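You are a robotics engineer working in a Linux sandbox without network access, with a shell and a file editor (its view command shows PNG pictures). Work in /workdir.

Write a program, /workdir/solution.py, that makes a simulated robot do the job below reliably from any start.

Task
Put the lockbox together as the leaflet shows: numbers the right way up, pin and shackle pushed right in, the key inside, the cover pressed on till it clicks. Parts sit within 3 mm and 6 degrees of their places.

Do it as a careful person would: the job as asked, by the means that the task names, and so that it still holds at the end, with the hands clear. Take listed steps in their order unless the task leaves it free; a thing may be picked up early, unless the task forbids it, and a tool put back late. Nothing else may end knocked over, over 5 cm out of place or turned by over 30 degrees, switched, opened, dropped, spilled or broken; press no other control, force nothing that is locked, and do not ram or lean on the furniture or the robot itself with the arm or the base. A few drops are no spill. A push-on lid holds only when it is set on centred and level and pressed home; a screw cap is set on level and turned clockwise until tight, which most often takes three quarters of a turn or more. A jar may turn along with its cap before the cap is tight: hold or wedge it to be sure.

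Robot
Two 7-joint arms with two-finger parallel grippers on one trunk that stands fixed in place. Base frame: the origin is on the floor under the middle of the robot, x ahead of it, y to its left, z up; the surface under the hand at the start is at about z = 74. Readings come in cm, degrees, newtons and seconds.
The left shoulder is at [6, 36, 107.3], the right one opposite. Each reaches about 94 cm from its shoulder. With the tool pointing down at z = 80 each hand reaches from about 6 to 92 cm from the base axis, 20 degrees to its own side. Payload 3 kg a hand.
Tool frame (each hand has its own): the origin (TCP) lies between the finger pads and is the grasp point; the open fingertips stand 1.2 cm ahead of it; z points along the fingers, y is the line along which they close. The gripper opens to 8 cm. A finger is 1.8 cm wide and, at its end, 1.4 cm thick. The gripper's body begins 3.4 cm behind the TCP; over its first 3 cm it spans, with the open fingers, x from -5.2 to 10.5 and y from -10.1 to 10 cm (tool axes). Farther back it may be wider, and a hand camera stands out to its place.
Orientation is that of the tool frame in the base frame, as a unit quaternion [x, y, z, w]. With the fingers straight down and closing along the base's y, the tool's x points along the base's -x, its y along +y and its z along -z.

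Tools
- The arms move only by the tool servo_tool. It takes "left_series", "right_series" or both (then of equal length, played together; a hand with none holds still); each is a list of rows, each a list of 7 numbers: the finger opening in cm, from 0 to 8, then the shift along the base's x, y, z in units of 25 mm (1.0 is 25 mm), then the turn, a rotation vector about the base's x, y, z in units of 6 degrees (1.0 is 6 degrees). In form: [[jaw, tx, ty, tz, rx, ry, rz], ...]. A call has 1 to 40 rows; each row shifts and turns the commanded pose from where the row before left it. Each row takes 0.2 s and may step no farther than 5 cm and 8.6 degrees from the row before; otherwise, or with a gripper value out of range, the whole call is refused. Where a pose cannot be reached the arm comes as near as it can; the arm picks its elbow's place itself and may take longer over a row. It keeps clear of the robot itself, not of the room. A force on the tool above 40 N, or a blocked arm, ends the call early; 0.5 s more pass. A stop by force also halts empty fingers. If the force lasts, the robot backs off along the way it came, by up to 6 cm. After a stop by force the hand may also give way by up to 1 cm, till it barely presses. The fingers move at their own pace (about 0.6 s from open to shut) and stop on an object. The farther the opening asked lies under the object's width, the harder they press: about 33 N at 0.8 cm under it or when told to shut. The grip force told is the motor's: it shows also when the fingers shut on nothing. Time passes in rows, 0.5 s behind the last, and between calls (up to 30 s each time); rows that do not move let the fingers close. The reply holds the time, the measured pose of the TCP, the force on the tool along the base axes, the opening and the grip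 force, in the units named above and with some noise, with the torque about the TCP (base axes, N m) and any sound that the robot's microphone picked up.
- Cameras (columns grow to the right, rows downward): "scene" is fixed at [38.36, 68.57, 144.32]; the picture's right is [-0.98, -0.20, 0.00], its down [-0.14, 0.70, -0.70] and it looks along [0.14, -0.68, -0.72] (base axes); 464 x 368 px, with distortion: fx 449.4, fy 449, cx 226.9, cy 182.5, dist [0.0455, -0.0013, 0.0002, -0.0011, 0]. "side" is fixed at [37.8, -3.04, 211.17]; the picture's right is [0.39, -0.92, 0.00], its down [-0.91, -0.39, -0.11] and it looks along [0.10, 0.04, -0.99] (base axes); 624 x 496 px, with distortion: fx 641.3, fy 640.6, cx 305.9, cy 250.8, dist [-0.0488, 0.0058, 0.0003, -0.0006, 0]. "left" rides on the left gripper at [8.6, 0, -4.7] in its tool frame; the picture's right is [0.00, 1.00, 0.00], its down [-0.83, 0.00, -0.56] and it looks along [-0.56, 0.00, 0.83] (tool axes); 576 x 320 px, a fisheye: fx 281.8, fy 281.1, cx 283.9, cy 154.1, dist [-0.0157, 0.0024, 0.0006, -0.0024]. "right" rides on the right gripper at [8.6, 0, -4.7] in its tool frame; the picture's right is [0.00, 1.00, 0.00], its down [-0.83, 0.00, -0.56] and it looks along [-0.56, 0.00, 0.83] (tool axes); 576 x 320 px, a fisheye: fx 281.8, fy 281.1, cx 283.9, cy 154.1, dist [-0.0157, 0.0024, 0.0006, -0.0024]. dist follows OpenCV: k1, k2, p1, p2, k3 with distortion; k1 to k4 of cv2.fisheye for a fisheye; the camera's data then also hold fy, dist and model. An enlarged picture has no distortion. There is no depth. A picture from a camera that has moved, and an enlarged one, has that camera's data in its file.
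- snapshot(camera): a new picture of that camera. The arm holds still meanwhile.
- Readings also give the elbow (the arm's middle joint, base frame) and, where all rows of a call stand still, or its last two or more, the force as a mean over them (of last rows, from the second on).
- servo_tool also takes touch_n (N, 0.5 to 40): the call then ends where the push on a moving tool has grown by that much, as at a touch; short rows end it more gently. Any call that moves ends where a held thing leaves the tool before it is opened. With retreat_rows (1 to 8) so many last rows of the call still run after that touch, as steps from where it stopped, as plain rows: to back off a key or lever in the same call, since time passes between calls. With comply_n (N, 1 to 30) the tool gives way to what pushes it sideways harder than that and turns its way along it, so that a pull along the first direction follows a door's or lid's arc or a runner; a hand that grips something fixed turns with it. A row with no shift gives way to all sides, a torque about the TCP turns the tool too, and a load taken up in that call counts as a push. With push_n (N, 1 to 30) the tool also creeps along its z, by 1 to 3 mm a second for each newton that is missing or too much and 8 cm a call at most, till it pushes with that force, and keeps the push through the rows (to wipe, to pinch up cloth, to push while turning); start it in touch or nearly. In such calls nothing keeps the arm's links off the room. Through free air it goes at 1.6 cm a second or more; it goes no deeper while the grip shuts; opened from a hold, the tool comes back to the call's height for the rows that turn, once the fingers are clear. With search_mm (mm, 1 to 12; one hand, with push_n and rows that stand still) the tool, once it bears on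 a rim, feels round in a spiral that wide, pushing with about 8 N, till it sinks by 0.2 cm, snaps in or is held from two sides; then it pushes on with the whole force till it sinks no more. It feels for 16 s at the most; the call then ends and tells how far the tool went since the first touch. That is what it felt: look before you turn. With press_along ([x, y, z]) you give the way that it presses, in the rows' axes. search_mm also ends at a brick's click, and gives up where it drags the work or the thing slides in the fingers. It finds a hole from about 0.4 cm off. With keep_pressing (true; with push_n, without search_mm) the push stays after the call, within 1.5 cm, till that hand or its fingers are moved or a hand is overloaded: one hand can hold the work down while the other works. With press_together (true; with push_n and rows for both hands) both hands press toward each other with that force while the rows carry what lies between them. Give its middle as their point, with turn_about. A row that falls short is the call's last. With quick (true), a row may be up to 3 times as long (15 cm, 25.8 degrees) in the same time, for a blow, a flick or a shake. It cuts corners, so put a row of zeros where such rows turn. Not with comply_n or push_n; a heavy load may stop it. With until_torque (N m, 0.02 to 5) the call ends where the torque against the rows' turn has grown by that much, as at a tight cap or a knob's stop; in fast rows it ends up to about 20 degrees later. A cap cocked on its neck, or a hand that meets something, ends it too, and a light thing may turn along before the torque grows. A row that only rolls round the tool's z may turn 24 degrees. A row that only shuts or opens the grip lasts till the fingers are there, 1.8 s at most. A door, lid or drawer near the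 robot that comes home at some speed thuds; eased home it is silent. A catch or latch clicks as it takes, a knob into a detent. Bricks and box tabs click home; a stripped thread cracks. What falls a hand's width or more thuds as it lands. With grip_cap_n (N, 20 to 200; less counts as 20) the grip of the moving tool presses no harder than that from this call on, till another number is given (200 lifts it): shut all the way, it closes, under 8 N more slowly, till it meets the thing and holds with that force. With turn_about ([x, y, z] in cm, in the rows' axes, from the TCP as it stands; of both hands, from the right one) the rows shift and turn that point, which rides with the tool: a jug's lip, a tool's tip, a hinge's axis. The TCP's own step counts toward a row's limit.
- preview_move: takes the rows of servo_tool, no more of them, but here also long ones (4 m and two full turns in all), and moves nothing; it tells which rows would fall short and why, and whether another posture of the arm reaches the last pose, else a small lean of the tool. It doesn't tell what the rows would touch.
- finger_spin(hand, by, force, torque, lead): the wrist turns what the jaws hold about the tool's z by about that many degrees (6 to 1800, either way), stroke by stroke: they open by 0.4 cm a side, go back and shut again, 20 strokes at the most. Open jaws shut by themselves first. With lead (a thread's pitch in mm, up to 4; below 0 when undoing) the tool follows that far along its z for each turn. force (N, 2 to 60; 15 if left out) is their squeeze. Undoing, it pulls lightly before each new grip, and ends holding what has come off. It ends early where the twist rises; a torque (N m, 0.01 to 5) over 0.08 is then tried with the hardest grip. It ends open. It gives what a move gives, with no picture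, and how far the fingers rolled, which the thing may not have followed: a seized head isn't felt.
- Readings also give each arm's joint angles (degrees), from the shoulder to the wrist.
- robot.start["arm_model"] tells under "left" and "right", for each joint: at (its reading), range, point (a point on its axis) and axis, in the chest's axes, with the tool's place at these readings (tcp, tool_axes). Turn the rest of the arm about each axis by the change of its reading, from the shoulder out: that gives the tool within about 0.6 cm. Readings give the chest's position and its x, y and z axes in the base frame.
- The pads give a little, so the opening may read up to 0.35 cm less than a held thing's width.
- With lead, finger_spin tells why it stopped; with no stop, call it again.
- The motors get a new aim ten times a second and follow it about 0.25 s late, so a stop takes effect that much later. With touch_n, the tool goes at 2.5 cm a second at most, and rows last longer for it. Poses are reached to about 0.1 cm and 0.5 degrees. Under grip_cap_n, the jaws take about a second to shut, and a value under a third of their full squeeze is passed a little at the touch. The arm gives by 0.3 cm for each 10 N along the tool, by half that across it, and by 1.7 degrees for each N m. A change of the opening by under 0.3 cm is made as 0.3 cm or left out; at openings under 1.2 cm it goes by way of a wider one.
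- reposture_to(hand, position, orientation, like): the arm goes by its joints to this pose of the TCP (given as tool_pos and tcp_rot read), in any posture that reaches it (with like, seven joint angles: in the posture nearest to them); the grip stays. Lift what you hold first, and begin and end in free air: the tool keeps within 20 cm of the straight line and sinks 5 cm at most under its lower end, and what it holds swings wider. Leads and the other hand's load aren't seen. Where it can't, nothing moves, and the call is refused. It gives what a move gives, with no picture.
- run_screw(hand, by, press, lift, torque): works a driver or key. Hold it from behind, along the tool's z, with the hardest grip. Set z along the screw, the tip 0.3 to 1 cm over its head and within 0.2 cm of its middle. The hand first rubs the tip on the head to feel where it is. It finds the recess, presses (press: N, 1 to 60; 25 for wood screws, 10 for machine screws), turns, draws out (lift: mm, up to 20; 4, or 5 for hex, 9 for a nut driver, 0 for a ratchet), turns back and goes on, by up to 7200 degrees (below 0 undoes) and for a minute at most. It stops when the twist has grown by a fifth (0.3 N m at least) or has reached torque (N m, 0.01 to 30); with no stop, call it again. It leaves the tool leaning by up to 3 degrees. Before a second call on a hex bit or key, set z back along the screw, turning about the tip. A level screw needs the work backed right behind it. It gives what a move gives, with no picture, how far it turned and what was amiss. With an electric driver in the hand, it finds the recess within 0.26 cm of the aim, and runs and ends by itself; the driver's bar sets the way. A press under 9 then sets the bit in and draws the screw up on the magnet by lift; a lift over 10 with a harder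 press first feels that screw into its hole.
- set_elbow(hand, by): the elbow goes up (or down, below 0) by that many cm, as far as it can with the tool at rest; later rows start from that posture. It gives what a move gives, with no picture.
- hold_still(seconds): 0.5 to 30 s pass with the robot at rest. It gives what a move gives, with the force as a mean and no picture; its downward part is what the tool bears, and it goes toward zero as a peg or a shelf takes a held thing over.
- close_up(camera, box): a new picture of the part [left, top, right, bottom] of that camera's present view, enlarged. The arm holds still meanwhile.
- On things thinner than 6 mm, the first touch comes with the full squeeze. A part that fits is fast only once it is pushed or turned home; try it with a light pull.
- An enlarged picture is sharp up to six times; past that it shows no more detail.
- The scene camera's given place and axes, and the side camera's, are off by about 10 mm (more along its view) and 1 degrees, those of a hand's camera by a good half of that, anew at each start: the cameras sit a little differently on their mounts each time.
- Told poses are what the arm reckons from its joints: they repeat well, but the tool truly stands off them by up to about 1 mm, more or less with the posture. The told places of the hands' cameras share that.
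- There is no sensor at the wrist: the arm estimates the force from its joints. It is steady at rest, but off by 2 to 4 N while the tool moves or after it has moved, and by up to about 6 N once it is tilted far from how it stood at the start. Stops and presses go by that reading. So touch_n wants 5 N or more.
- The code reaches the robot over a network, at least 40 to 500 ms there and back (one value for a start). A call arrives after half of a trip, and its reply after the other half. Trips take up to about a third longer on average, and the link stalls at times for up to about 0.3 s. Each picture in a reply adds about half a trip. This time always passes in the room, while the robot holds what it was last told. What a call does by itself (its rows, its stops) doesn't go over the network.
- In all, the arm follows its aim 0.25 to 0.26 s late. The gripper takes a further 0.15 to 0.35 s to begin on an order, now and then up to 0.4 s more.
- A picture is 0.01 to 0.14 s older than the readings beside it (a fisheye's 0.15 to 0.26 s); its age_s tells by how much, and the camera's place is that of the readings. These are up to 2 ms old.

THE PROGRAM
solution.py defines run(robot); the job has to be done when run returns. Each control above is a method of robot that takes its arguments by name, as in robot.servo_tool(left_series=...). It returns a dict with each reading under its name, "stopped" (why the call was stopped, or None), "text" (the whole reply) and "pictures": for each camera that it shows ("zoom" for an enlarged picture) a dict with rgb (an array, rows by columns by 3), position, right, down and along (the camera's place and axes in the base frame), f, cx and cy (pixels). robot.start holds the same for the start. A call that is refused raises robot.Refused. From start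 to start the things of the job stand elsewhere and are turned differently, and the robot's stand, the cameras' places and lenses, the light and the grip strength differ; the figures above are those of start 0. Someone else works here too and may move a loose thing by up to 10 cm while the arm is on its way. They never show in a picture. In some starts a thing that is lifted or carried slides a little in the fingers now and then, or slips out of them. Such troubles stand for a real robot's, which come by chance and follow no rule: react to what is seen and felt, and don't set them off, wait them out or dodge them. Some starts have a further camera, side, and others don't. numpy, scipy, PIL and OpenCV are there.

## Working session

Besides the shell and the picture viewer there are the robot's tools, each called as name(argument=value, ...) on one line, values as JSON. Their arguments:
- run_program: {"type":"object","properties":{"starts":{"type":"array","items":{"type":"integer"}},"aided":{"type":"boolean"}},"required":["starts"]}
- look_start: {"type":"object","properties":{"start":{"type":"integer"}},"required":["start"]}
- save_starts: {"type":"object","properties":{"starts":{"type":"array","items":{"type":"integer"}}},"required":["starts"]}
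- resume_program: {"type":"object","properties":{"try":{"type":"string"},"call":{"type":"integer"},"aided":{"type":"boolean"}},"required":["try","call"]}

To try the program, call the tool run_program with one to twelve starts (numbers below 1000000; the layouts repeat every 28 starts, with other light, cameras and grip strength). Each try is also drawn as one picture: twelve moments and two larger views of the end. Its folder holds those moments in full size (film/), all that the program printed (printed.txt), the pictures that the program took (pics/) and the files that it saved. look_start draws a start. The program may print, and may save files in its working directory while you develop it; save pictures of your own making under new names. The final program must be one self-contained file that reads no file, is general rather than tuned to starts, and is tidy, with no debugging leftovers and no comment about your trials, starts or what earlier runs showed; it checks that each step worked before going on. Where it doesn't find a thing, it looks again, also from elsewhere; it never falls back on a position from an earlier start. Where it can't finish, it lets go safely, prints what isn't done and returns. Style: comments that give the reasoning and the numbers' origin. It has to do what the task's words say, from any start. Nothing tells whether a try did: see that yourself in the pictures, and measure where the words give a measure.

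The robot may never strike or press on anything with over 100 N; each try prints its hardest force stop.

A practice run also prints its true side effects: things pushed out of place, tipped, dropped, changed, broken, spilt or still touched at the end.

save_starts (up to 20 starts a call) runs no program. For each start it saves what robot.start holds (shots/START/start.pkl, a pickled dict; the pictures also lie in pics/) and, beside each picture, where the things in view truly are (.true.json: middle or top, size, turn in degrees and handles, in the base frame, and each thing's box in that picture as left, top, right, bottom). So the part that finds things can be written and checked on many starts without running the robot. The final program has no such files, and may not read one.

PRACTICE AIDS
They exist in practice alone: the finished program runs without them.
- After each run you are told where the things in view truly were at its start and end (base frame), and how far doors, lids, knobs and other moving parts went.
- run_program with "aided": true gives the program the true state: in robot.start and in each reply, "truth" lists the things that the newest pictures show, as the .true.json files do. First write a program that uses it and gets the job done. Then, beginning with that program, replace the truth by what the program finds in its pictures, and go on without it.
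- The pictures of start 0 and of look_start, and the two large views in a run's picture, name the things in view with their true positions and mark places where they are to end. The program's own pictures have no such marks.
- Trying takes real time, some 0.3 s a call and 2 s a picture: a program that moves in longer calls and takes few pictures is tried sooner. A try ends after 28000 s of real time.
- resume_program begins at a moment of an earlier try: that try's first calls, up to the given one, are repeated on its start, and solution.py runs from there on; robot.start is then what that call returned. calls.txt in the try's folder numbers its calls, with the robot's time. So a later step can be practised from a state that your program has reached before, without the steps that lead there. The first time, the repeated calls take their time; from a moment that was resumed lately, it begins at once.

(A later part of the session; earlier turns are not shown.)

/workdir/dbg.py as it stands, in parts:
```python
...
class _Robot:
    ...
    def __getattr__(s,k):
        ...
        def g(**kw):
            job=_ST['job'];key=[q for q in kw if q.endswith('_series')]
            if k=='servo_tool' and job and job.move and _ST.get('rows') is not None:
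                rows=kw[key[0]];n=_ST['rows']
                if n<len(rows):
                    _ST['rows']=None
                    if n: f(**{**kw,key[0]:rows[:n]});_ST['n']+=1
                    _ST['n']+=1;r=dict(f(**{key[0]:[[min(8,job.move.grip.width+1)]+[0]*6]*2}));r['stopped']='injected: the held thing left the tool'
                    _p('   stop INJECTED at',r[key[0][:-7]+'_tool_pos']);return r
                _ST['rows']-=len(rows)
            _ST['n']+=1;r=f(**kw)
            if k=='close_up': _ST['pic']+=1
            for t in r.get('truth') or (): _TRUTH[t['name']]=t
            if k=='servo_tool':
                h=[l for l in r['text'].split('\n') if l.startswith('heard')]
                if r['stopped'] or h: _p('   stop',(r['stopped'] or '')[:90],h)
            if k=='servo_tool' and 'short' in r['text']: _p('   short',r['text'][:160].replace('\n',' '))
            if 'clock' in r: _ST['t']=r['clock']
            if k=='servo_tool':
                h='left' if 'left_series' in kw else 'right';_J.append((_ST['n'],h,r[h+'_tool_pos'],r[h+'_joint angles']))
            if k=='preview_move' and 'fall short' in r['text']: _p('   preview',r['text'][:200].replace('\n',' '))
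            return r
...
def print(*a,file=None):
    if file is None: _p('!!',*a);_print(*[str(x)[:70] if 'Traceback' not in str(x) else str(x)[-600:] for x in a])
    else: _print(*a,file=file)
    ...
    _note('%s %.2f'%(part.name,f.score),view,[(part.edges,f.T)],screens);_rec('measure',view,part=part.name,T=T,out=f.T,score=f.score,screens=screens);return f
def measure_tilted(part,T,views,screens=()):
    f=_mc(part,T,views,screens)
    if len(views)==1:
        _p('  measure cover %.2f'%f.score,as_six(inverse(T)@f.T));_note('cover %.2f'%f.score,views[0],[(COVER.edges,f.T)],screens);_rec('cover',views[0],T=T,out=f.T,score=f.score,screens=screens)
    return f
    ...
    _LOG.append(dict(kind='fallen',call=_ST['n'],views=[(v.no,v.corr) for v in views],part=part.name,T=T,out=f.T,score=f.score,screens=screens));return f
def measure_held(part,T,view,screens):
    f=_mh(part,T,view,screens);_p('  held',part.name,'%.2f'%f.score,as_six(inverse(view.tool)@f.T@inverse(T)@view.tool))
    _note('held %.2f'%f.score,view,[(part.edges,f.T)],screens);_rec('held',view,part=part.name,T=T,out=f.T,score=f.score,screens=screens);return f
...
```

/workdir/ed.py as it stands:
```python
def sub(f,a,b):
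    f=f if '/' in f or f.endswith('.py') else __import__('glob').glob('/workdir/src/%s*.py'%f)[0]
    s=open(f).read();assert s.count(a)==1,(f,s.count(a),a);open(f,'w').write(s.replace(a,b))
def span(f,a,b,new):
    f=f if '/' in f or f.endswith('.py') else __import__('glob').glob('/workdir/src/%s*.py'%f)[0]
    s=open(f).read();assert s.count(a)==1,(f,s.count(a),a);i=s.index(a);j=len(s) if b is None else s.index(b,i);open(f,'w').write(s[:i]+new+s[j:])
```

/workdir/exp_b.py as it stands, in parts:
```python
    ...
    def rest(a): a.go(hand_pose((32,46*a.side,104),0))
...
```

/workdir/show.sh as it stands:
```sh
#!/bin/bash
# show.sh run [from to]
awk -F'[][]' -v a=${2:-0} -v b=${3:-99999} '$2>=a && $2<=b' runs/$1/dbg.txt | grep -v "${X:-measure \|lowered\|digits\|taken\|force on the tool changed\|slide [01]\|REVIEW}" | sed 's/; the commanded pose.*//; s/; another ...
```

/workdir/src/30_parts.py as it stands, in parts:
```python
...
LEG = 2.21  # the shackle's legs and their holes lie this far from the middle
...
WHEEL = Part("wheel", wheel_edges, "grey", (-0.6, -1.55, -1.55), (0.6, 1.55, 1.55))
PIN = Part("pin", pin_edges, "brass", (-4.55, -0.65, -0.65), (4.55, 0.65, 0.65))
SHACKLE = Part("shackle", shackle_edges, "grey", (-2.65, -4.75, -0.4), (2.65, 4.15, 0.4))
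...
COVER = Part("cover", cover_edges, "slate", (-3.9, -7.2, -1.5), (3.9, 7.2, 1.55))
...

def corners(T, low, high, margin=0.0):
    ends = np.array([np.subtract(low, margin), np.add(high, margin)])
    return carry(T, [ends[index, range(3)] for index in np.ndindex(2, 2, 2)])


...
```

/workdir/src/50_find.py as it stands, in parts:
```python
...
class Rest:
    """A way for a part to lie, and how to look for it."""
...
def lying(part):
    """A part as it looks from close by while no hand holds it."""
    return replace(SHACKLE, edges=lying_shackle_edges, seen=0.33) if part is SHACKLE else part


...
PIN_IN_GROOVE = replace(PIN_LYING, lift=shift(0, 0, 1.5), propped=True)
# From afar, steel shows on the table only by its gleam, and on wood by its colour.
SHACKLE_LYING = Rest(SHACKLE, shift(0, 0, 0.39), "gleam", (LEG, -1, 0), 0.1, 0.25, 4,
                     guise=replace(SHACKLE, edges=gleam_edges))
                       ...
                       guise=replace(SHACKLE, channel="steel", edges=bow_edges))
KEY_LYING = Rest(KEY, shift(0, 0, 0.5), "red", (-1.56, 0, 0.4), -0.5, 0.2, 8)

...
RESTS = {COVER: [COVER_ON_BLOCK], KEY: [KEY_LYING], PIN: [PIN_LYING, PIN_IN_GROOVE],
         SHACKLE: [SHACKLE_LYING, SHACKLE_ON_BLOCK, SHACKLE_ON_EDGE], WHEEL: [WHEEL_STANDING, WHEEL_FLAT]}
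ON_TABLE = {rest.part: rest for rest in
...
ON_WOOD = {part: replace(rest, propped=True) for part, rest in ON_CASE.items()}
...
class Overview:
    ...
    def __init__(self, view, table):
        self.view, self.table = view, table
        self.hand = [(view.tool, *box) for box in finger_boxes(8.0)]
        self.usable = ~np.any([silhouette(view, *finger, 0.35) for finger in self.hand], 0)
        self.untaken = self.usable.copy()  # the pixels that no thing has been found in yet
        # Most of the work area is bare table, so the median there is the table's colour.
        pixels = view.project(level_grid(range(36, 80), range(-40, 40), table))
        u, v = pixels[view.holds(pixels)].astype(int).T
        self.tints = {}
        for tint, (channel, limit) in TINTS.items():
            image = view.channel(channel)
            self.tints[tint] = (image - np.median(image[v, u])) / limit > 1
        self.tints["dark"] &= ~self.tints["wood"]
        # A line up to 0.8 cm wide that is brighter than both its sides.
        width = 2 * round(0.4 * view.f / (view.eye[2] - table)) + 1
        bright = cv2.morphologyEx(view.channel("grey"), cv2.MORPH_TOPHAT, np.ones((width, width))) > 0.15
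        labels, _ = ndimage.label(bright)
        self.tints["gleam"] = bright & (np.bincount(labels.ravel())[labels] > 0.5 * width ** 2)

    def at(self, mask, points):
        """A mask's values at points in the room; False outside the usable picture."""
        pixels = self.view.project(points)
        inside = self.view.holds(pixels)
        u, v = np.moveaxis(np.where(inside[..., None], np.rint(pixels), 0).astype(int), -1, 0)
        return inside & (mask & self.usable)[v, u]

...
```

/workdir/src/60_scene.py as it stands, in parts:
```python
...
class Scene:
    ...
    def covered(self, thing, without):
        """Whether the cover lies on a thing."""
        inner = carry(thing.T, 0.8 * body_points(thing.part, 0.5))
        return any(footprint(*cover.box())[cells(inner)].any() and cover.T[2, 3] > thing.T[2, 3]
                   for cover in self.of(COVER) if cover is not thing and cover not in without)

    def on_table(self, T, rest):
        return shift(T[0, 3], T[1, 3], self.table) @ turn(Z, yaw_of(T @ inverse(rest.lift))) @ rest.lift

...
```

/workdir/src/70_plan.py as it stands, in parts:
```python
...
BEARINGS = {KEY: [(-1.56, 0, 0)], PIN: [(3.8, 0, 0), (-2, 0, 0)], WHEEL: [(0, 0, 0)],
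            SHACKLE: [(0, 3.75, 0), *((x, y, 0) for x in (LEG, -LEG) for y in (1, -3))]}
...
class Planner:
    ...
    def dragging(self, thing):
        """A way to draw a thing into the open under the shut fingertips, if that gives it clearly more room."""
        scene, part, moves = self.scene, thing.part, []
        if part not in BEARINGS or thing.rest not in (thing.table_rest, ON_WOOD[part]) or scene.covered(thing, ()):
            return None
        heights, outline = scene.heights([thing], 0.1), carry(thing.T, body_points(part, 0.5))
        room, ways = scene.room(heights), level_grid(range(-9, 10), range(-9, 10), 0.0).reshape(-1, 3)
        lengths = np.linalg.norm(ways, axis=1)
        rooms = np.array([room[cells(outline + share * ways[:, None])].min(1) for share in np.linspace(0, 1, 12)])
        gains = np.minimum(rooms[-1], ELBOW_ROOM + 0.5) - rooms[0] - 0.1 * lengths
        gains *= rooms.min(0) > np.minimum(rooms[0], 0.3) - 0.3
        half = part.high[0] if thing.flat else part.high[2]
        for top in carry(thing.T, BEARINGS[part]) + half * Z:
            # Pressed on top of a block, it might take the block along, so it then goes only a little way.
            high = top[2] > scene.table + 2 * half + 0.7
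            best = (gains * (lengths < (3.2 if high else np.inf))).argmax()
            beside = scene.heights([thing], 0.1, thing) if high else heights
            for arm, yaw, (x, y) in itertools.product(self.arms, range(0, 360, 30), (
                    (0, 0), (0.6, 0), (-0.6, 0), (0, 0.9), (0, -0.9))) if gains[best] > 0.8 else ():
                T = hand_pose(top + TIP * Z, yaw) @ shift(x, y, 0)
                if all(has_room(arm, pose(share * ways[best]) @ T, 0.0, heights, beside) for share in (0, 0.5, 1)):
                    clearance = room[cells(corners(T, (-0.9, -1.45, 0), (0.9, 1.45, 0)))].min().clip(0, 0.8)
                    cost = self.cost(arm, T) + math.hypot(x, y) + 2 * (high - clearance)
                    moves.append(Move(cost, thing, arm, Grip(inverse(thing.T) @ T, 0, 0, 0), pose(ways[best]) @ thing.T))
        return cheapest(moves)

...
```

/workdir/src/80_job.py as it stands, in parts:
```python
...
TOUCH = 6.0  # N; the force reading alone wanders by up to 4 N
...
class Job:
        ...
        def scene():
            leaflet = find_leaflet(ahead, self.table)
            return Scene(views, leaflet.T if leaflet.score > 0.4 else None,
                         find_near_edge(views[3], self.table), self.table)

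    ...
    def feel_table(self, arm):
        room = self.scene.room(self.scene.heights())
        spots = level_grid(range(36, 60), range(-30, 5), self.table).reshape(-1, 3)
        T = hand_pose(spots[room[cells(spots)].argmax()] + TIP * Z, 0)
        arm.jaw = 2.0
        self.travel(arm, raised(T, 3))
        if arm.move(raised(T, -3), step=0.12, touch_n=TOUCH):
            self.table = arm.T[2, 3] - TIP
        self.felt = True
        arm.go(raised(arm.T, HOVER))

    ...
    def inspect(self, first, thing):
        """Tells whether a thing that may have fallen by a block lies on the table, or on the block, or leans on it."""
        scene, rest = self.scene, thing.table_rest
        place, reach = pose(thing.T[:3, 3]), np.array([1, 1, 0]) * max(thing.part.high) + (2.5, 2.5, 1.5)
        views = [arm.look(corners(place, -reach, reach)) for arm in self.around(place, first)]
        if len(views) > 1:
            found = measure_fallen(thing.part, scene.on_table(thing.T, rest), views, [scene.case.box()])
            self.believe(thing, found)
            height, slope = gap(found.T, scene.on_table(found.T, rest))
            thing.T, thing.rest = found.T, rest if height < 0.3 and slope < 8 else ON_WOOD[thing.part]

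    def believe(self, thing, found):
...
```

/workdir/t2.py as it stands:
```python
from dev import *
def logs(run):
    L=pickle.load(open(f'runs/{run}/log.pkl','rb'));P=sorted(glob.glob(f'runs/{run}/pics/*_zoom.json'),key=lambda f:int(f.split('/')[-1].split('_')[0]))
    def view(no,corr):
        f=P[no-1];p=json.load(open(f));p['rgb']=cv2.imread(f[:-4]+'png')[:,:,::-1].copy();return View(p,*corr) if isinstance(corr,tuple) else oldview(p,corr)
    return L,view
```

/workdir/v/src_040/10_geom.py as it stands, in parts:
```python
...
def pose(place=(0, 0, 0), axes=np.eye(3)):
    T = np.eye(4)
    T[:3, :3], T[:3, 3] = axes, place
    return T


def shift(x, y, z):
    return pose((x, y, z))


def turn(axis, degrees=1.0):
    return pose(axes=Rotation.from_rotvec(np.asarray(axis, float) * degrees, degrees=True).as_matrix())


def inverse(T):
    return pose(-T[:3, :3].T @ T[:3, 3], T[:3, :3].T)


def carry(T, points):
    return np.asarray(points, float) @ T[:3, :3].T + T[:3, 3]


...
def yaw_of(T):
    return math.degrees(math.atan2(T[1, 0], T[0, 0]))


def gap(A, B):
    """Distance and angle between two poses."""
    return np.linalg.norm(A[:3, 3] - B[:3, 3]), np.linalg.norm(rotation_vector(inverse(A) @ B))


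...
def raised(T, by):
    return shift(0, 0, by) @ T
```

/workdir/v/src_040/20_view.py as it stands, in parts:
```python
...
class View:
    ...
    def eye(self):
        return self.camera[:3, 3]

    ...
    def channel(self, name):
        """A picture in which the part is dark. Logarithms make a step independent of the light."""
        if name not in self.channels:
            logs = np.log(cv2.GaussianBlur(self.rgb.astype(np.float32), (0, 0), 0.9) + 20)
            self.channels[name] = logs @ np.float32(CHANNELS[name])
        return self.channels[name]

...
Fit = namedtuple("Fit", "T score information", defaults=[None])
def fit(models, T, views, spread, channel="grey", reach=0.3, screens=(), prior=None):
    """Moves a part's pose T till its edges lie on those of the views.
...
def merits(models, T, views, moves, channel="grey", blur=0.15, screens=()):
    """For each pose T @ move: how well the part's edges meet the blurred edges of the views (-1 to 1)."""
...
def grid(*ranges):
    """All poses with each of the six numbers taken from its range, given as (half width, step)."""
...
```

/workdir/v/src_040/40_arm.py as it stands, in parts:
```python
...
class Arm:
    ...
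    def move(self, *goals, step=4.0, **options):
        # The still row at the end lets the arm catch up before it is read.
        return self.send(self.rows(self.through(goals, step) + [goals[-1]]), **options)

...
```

View /workdir/v/a.png

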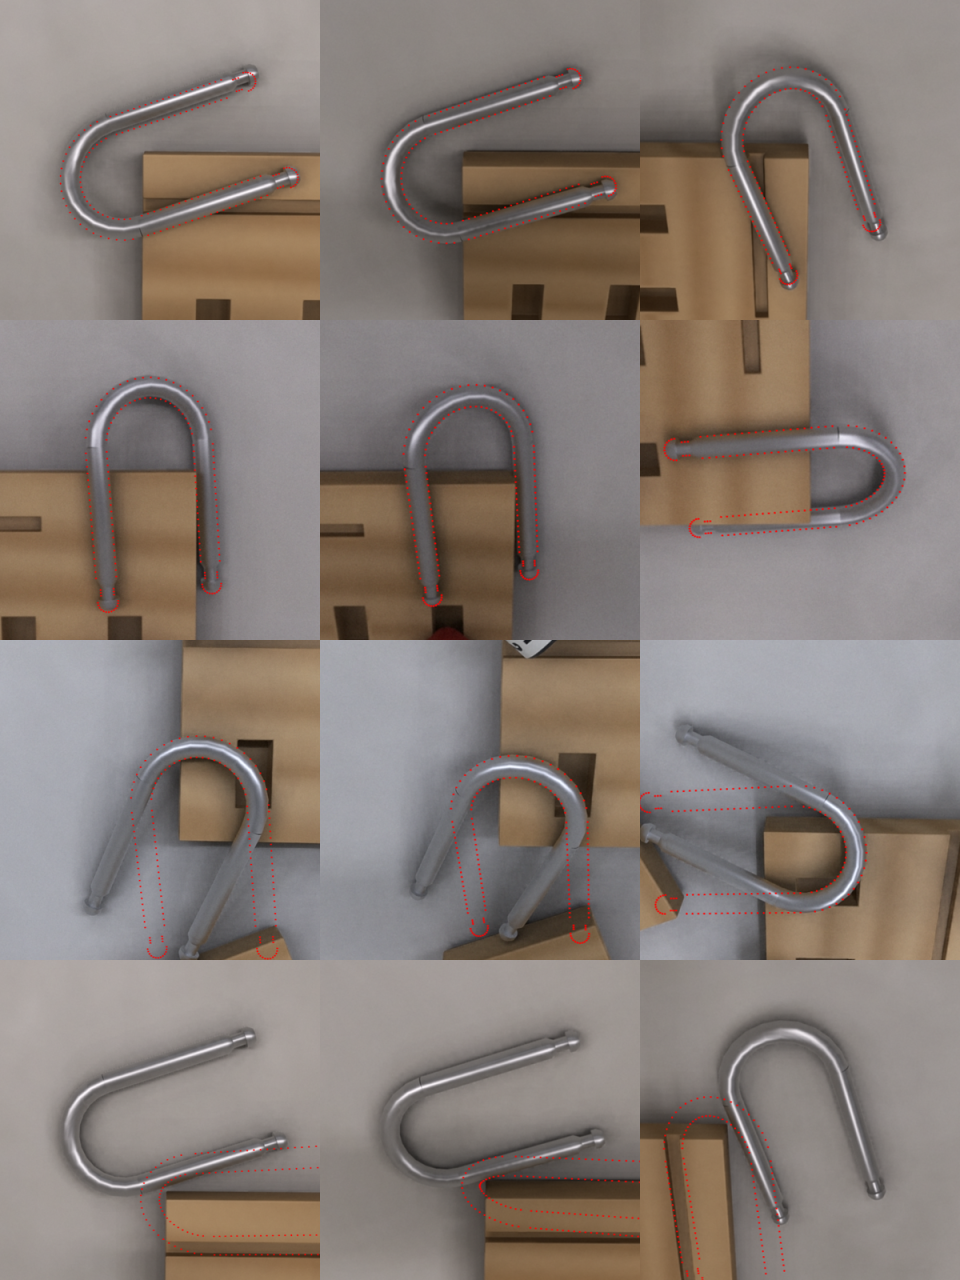

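```bash
cd /workdir; export OMP_NUM_THREADS=1; python3 - <<'E'
from ed import *
sub('30','''def corners(T, low''','''# Steel has little colour of its own. It shows by its gleam, by the shade round it, or against wood.
GLEAM, SHADE = replace(SHACKLE, edges=gleam_edges), replace(SHACKLE, edges=functools.partial(bent_rod, 0.58))
STEEL = replace(SHACKLE, channel="steel")


def corners(T, low''')
span('50','# From afar, steel shows','KEY_LYING = ','''SHACKLE_LYING = Rest(SHACKLE, shift(0, 0, 0.39), "gleam", (LEG, -1, 0), 0.1, 0.25, 4, guise=GLEAM)
SHACKLE_DULL = Rest(SHACKLE, SHACKLE_LYING.lift, "shade", (LEG, -1, 0), 0.3, 0.35, 5, guise=SHADE)
SHACKLE_ON_BLOCK = Rest(SHACKLE, shift(0, 0, 2.2), "wood", (0, -1, -0.4), -1.0, 0.3, 5, propped=True,
                        guise=replace(STEEL, edges=leg_edges))
SHACKLE_ON_EDGE = Rest(SHACKLE, shift(0, 0, 1.5), "wood", (0, 3.75, 0), -0.1, 0.3, 8, propped=True,
                       guise=replace(STEEL, edges=bow_edges))
''')
sub('50',"[SHACKLE_LYING, SHACKLE_ON_BLOCK, SHACKLE_ON_EDGE], WHEEL: [","[SHACKLE_LYING, SHACKLE_DULL, SHACKLE_ON_BLOCK, SHACKLE_ON_EDGE],\n         WHEEL: [")
span('50','        # A line up to 0.8 cm wide','    def at(self','''        # Lines that are brighter, or darker, than both their sides.
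        for tint, kind, cm, limit in (("gleam", cv2.MORPH_TOPHAT, 0.8, 0.15), ("shade", cv2.MORPH_BLACKHAT, 1.8, 0.1)):
            width = 2 * round(cm / 2 * view.f / (view.eye[2] - table)) + 1
            lines = cv2.morphologyEx(view.channel("grey"), kind, np.ones((width, width))) > limit
            if tint == "shade":
                lines &= ~self.tints["wood"] & ~self.tints["dark"]
            labels, _ = ndimage.label(lines)
            self.tints[tint] = lines & (np.bincount(labels.ravel())[labels] > 0.4 * width ** 2)

''')
span('50','def measure_tilted','def measure_held','''def spot(part, T, views, moves, blur, screens):
    """The best of the poses T @ move. The shackle's gleam is thin, and bears less blur than an outline."""
    guises, blur = ((GLEAM, SHADE, STEEL), 0.6 * blur) if part is SHACKLE else ((part,), blur)
    merit = sum(merits(guise.edges, T, views, moves, guise.channel, blur, screens) for guise in guises)
    return Fit(T @ moves[merit.argmax()], merit.max())


def measure_tilted(part, T, views, screens=()):
    """A part that may lean on something, by up to about 30 degrees, and is known to within 1 cm."""
    step = min(10.0, math.degrees(0.4 / np.linalg.norm(part.high[:2])))  # its ends then move by about the blur
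    roll, yaw, across = part not in (PIN, WHEEL), 28 if part is WHEEL else 2 * step, 0.6 if part is COVER else 0.9
    coarse = grid((across, 0.3), (across, 0.3), (0.9, 0.3), (28 * roll, step), (26, 1.4 * step), (yaw, step))
    fine = grid((0.3, 0.15), (0.45, 0.15), (0.3, 0.15), (step * roll, step / 2), (step, step / 2), (step, step / 2))
    for moves, blur in ((coarse, 0.3), (fine, 0.12)):
        T = spot(part, T, views, moves, blur, screens).T
    return fit(lying(part).edges, T, views, (1, 1, 1, 9 if roll else 0.01, 9, 9), part.channel, 0.25, screens)


def measure_fallen(part, T, views, screens):
    """A part that seemed to lie on the table at T, but may be on a block, and 2.5 cm off for that.
    Of the shackle only the bow may have been seen, which doesn't tell where its legs point."""
    pivot, rough = pose(carry(T, (0, 1.5 * (part is SHACKLE), 0))), []
    moves = grid((2.4, 0.3), (2.4, 0.3), (0.3, 0.3), 0, 0, (12, 6))
    for height, yaw in itertools.product((0.3, 1.2, 2.1), range(0, 360, 30) if part is SHACKLE else (0,)):
        own = turn(Z, yaw) @ inverse(pivot) @ T
        rough.append(spot(part, raised(pivot @ own, height), views, inverse(own) @ moves @ own, 0.35, screens))
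    rough.sort(key=lambda found: -found.score)
    return max((measure_tilted(part, start, views, screens) for start in (T, *(found.T for found in rough[:4]))),
               key=lambda found: found.score)


''')
sub('70','''        if part not in BEARINGS or thing.rest not in (thing.table_rest, ON_WOOD[part]) or scene.covered(thing, ()):
''','''        free = thing.rest is ON_WOOD[part] or (thing.rest.lift is not None and not thing.rest.propped)
        if part not in BEARINGS or not free or scene.covered(thing, ()):
''')
sub('80',"if arm.move(raised(T, -3), step=0.12, touch_n=TOUCH):","if arm.move(raised(T, -3), step=0.06, touch_n=TOUCH):")
sub('dbg.py',"(r['stopped'] or '')[:90],h)","(r['stopped'] or '')[:260 if '40 N' in (r['stopped'] or '') else 90],h)")
E
cat > q.py <<'E'
from rs import *
import time
for run,calls in (('041_start1',(247,481,692,836,1008)),('041_start3',(539,910)),('041_start0',(294,642,765))):
    L,view=logs(run)
    for e in [e for e in L if e['kind']=='fallen' and e['part']=='shackle' and e['call'] in calls]:
        t=time.time();f=measure_fallen(SHACKLE,e['T'],[view(*v) for v in e['views']],e['screens'])
        print(run,e['call'],'%.2f -> %.2f'%(e['score'],f.score),f.T[:3,3].round(2),int(yaw_of(f.T)),np.degrees(np.arcsin(f.T[2,:2])).round(),'%.0fs'%(time.time()-t),flush=True)
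E
python3 q.py
```

```text
041_start1 247 0.41 -> 0.44 [ 56.47 -21.31  75.07] -160 [-25.   0.] 8s
041_start1 481 0.41 -> 0.46 [ 56.44 -21.28  75.09] -160 [-22.  -0.] 8s
041_start1 692 0.38 -> 0.44 [ 56.45 -21.28  75.14] -160 [-21.  -0.] 9s
041_start1 836 0.21 -> 0.46 [ 53.44 -22.17  73.88] -162 [3. 2.] 8s
041_start1 1008 0.18 -> 0.29 [ 52.57 -19.98  74.13] 17 [-4. -1.] 9s
041_start3 539 0.42 -> 0.48 [61.65 -9.71 75.16] 93 [-22.  -0.] 9s
041_start3 910 0.51 -> 0.51 [61.63 -9.68 75.16] 93 [-22.  -0.] 9s
041_start0 294 0.27 -> 0.55 [ 67.34 -21.3   75.61] 65 [ 7. 12.] 9s
041_start0 642 0.51 -> 0.51 [ 67.37 -21.32  75.59] 64 [ 9. 11.] 9s
041_start0 765 0.29 -> 0.53 [ 67.35 -21.34  75.65] 65 [ 6. 11.] 9s
```

```bash
cd /workdir; export OMP_NUM_THREADS=1; python3 - <<'E'
from ed import *
sub('80','''            height, slope = gap(found.T, scene.on_table(found.T, rest))
            thing.T, thing.rest = found.T, rest if height < 0.3 and slope < 8 else ON_WOOD[thing.part]
''','''            level = scene.on_table(found.T, rest)
            propped = found.T[2, 3] > level[2, 3] + 0.3 or gap(found.T, level)[1] > 8
            thing.T, thing.rest = (found.T, ON_WOOD[thing.part]) if propped else (level, rest)
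''')
E
X="zzz" ./show.sh 041_start0 860 883 | grep -v "review\|REVIEW" | cut -c1-130; grep "PLAN\|!!\|FALLEN wheel" runs/041_start6/dbg.txt | cut -c1-140 | head -20; grep "PLAN\|!!" runs/041_start2/dbg.txt | cut -c1-140 | head -20
```

```text
[869] 1161s   FALLEN wheel 0.60 3 [ 56.02 -19.49  74.74] [84. -3.] off [-0.08 -0.06  0.15]
[869] 1161s SURVEY case(44.1 2.0 -106) cover(53.2 33.0 -177) key(67.9 -12.0 41) pin(57.6 -10.2 165) wheel(56.0 -19.5 150)
[869] 1161s PLAN wheel 3 : wheel at [ 56.  -19.5] 150, right arm, cost 1.3 (grip 1 lean 53) -> [ 48. -10.] -59
[874] 1170s   measure wheel 0.65 [ 0.    0.08 -0.08 -0.  ]
[878] 1173s   measure wheel 0.83 [ 0.01 -0.01  0.04 -0.  ]
[882] 1177s    stop stopped in row 9 (right hand): the force on the tool changed by as much as was asked; the  []
[882] 1180s   lowered [-0.01  0.    0.33] [-2.1 -1.6  1.6] rows left None
[882] 1180s !! the fingers were stopped on their way to the wheel; looking again
[278] 348s   FALLEN wheel 0.73 3 [ 65.17 -10.14  77.26] [-0. -0.] off [-0.55  0.67  1.72]
[278] 348s PLAN wheel 1 : case at [75.1 12.6] 67, left arm, cost 1.5 (grip 0 lean 0) -> [42.  0.] -37
[298] 380s !! the left hand has lost what it held; looking again
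[414] 524s   FALLEN wheel 0.45 3 [ 65.52 -10.16  76.37] [2. 1.] off [-1.04  0.33  0.83]
[414] 524s !! the wheel isn't where it was seen; looking again
[540] 679s   FALLEN wheel 0.98 3 [ 65.2  -10.15  77.23] [-0.  0.] off [-0.5   0.46  1.69]
[540] 679s PLAN wheel 1 : case at [50.5 12. ] -137, left arm, cost 1.2 (grip 0 lean 0) -> [42.  0.] -32
[567] 718s PLAN wheel 1 : wheel at [ 45.8 -13.3] 1, right arm, cost 0.2 (grip 0 lean 0) 
[577] 736s PLAN wheel 1 : wheel at [ 46.  -13.4] 0, right arm, cost 0.2 (grip 0 lean 0) 
[609] 776s PLAN wheel 2 : wheel at [ 76.  -19.2] 96, right arm, cost 0.4 (grip 0 lean 0) 
[614] 784s PLAN wheel 2 : wheel at [ 76.2 -19.2] -80, right arm, cost 0.4 (grip 0 lean 0) 
[648] 827s PLAN wheel 3 : wheel at [ 65.2 -10.1] 144, right arm, cost 0.6 (grip 0 lean 0) -> [ 48. -10.] 144
[653] 836s PLAN wheel 3 : wheel at [ 65.2 -10.1] 144, right arm, cost 0.6 (grip 0 lean 0) -> [ 48. -10.] 174
[672] 866s PLAN wheel 3 : wheel at [ 48. -10.] 174, right arm, cost 0.1 (grip 0 lean 0) 
[705] 912s PLAN pin : pin at [70.4  7.3] 136, right arm, cost 0.5 (grip 0 lean 0) 
[819] 1052s PLAN shackle : shackle at [ 56.4 -13.3] -17, right arm, cost 0.4 (grip 0 lean 14) -> [ 50. -12.] -2
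[836] 1072s !! the right hand has lost what it held; looking again
[929] 1173s PLAN shackle : shackle at [ 55.5 -13.2] -11, right arm, cost 0.4 (grip 0 lean 14) -> [ 50. -12.] 3
[954] 1209s PLAN shackle : shackle at [ 50. -12.] 3, right arm, cost 0.2 (grip 0 lean 0) 
[965] 1220s !! the right hand has lost what it held; looking again
[355] 491s PLAN wheel 1 : case at [64.5  7. ] -59, left arm, cost 1.7 (grip 0 lean 0) -> [38. -6.] 105
[382] 538s PLAN wheel 1 : wheel at [ 41.8 -15. ] -2, left arm, cost 0.2 (grip 0 lean 0) 
[392] 562s PLAN wheel 1 : wheel at [ 41.6 -15. ] 178, left arm, cost 0.2 (grip 0 lean 0) 
[427] 612s PLAN wheel 2 : wheel at [67.3 -8.4] 28, right arm, cost 0.8 (grip 0 lean 0) -> [48.  2.] 28
[437] 630s PLAN wheel 2 : wheel at [67.4 -8.5] 28, right arm, cost 0.8 (grip 0 lean 0) -> [48.  2.] 13
[458] 662s PLAN wheel 2 : wheel at [48.  2.] 13, left arm, cost 0.0 (grip 0 lean 0) 
[497] 718s PLAN wheel 3 : wheel at [37.3  3.3] 28, right arm, cost 1.2 (grip 1 lean 11) -> [48.  2.] -136
[507] 735s PLAN wheel 3 : wheel at [37.1  3.4] -150, left arm, cost 0.2 (grip 0 lean 0) 
[543] 790s PLAN pin : pin at [ 50.3 -17.2] 91, right arm, cost 4.6 (grip 4 lean 0) -> [ 46. -16.] -58
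[570] 836s PLAN pin : pin at [ 46. -16.] -58, right arm, cost 0.3 (grip 0 lean 0) 
[613] 895s PLAN shackle : shackle at [53.1 -4.8] 114, right arm, cost 0.7 (grip 0 lean 0) -> [48.  4.] -125
[635] 934s PLAN shackle : shackle at [48.  4.] -125, left arm, cost 0.1 (grip 0 lean 0) 
[659] 968s !! the left hand has lost what it held; looking again
[738] 1071s PLAN shackle : shackle at [39.3  9.5] -166, left arm, cost 0.2 (grip 0 lean 0) 
[781] 1134s PLAN key : key at [ 58.2 -13.7] -69, right arm, cost 0.6 (grip 0 lean 2) -> [ 44. -14.] -144
[807] 1182s PLAN key : key at [ 44. -14.] -144, right arm, cost 0.2 (grip 0 lean 0) 
[831] 1226s !! the right hand has lost what it held; looking again
[892] 1301s PLAN key : key at [47.3  9.7] 139, left arm, cost 0.1 (grip 0 lean 0) 
[930] 1359s PLAN cover : cover at [63.5 20.8] 78, left arm, cost 0.2 (grip 0 lean 4) 
[992] 1459s !! the lockbox is together
```

```bash
cd /workdir; X="zzz" ./show.sh 041_start0 883 1110 | grep -v "review\|REVIEW\|measure case\|FALLEN [kps]" | cut -c1-150 | head -30; grep "PLAN wheel" runs/041_start0/dbg.txt | cut -c1-130 | head; grep -c . runs/041_start0/dbg.txt
```

```text
[914] 1220s   unwound left [-9.4, -48.8, -10.8, 164.5, -8.9, 64.2, -12.7]
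[989] 1316s   FALLEN wheel 0.51 3 [ 56.09 -19.41  74.61] [79.  2.] off [-0.    0.04  0.02]
[989] 1316s SURVEY case(44.1 2.0 -106) cover(53.2 33.0 -177) key(67.9 -12.0 41) pin(57.6 -10.2 165) wheel(56.1 -19.4 -165)
[989] 1316s PLAN wheel 3 : wheel at [ 56.1 -19.4] -165, right arm, cost -1.5 (grip 0 lean 0) -> [ 52.09 -19.41] -165
[994] 1324s    stop stopped in row 17 (right hand): the force on the tool changed by as much as was asked; the []
[994] 1328s   lowered [-0.06  0.02  0.78] [0.6 0.  1.2] rows left None
[1002] 1341s   unwound right [-9.4, -48.8, -10.7, 164.6, -9.2, 64.1, -12.1]
[1087] 1441s SURVEY case(44.1 2.0 -106) cover(53.2 33.0 -177) key(67.9 -12.0 41) pin(57.6 -10.2 165) wheel(52.2 -19.4 132)
[1087] 1441s PLAN wheel 3 : wheel at [ 52.2 -19.4] 132, right arm, cost 1.3 (grip 1 lean 48) -> [ 48. -10.] -62
[1092] 1457s   measure wheel 0.48 [0.   0.04 0.03 0.  ]
[1095] 1460s   measure wheel 0.72 [ 0.01 -0.08 -0.03 -0.  ]
[1099] 1466s   lowered [ 0.08 -0.02  0.01] [-1.7 -1.3  0.8] rows left None
[1101] 1467s    stop stopped in row 5 (right hand): the held thing left the tool
[1101] 1469s !! the right hand has lost what it held; looking again
[1110] 1490s   unwound right [-9.4, -48.8, -10.8, 164.5, -9.0, 64.1, -12.7]
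[406] 543s PLAN wheel 1 : case at [60.8  0.2] 88, left arm, cost 1.4 (grip 0 lean 0) -> [44.  2.] -106
[435] 589s PLAN wheel 1 : wheel at [44.6 -7.4] 37, right arm, cost 0.1 (grip 0 lean 0) 
[444] 606s PLAN wheel 1 : wheel at [44.5 -7.3] -142, right arm, cost 0.1 (grip 0 lean 0) 
[478] 656s PLAN wheel 2 : wheel at [ 49.9 -18. ] 14, right arm, cost 0.1 (grip 0 lean 0) 
[483] 666s PLAN wheel 2 : wheel at [ 49.8 -18. ] -166, right arm, cost 0.1 (grip 0 lean 0) 
[520] 719s PLAN wheel 3 : wheel at [ 58.2 -20. ] 49, right arm, cost 0.2 (grip 0 lean 0) -> [48. -8.] 49
[525] 725s PLAN wheel 3 : wheel at [ 58.2 -20. ] 49, right arm, cost 0.2 (grip 0 lean 0) -> [48. -8.] 49
[653] 886s PLAN wheel 3 : wheel at [ 56.8 -19.6] 16, right arm, cost -1.5 (grip 0 lean 0) -> [ 53.78 -19.57] 16
[869] 1161s PLAN wheel 3 : wheel at [ 56.  -19.5] 150, right arm, cost 1.3 (grip 1 lean 53) -> [ 48. -10.] -59
[989] 1316s PLAN wheel 3 : wheel at [ 56.1 -19.4] -165, right arm, cost -1.5 (grip 0 lean 0) -> [ 52.09 -19.41] -165
418
```

```bash
cd /workdir; X="zzz" ./show.sh 041_start0 1098 1320 | grep -v "review\|REVIEW\|measure case\|FALLEN [kps]\|unwound" | cut -c1-150 | head -30
```

```text
[1099] 1466s   lowered [ 0.08 -0.02  0.01] [-1.7 -1.3  0.8] rows left None
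[1101] 1467s    stop stopped in row 5 (right hand): the held thing left the tool
[1101] 1469s !! the right hand has lost what it held; looking again
[1211] 1613s SURVEY case(44.1 2.0 -106) cover(53.1 33.0 -177) key(67.9 -12.0 41) pin(57.6 -10.2 165) shackle(67.4 -21.3 65) wheel(52.2 -19.4 -159)
[1211] 1613s PLAN wheel 3 : wheel at [ 52.2 -19.4] -159, right arm, cost 1.3 (grip 1 lean 48) -> [ 48. -10.] -54
[1216] 1630s   measure wheel 0.48 [ 0.    0.    0.02 -0.  ]
[1220] 1634s   measure wheel 0.68 [ 0.01 -0.   -0.04 -0.  ]
[1222] 1639s   lowered [ 0.   -0.03 -0.07] [-0.4 -1.8  2.5] rows left None
[1226] 1644s   taken, width 3.0
[1231] 1651s    stop stopped in row 18 (right hand): the force on the tool changed by as much as was asked; the []
[1231] 1655s   lowered [ 0.01 -0.01  0.09] [0.1 0.3 2.7] rows left None
[1233] 1659s PLAN wheel 3 : wheel at [ 48. -10.] -54, right arm, cost 0.1 (grip 0 lean 0) 
[1243] 1679s   measure wheel 1.00 [-0.29  0.85 -0.02  2.47]
[1243] 1679s   digits -0.69
[1243] 1679s PLAN wheel 3 : wheel at [48.5 -9.3] 127, right arm, cost 0.1 (grip 0 lean 0) 
[1248] 1687s   measure wheel 0.99 [ 0.03 -0.   -0.02  0.02]
[1250] 1689s   measure wheel 0.95 [ 0.    0.02 -0.02 -0.12]
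[1254] 1694s   lowered [ 0.02 -0.02  0.01] [ 0.9 -1.1  1.5] rows left None
[1256] 1697s   taken, width 2.95
[1261] 1705s   held wheel 0.88 [ 0.05 -0.   -0.01  0.   -0.34 -0.17]
[1266] 1713s   lowered [ 0.03 -0.02  0.06] [ 1.3 -0.2  0.8] rows left None
[1274] 1723s   digits 0.46
[1274] 1723s   digits 0.53
[1274] 1723s   digits -0.25
[1274] 1723s PLAN pin : pin at [ 57.6 -10.2] 165, right arm, cost 1.4 (grip 1 lean 7) -> [50. -8.] -179
[1279] 1734s   measure pin 0.97 [-0.07 -0.01  0.    0.06]
[1283] 1737s   measure pin 0.97 [ 0.    0.01  0.04 -0.06]
[1285] 1741s   lowered [-0.01  0.03  0.08] [1.7 0.3 2.3] rows left None
[1288] 1745s   taken, width 1.18
[1293] 1750s    stop stopped in row 18 (right hand): the force on the tool changed by as much as was asked; the []
```

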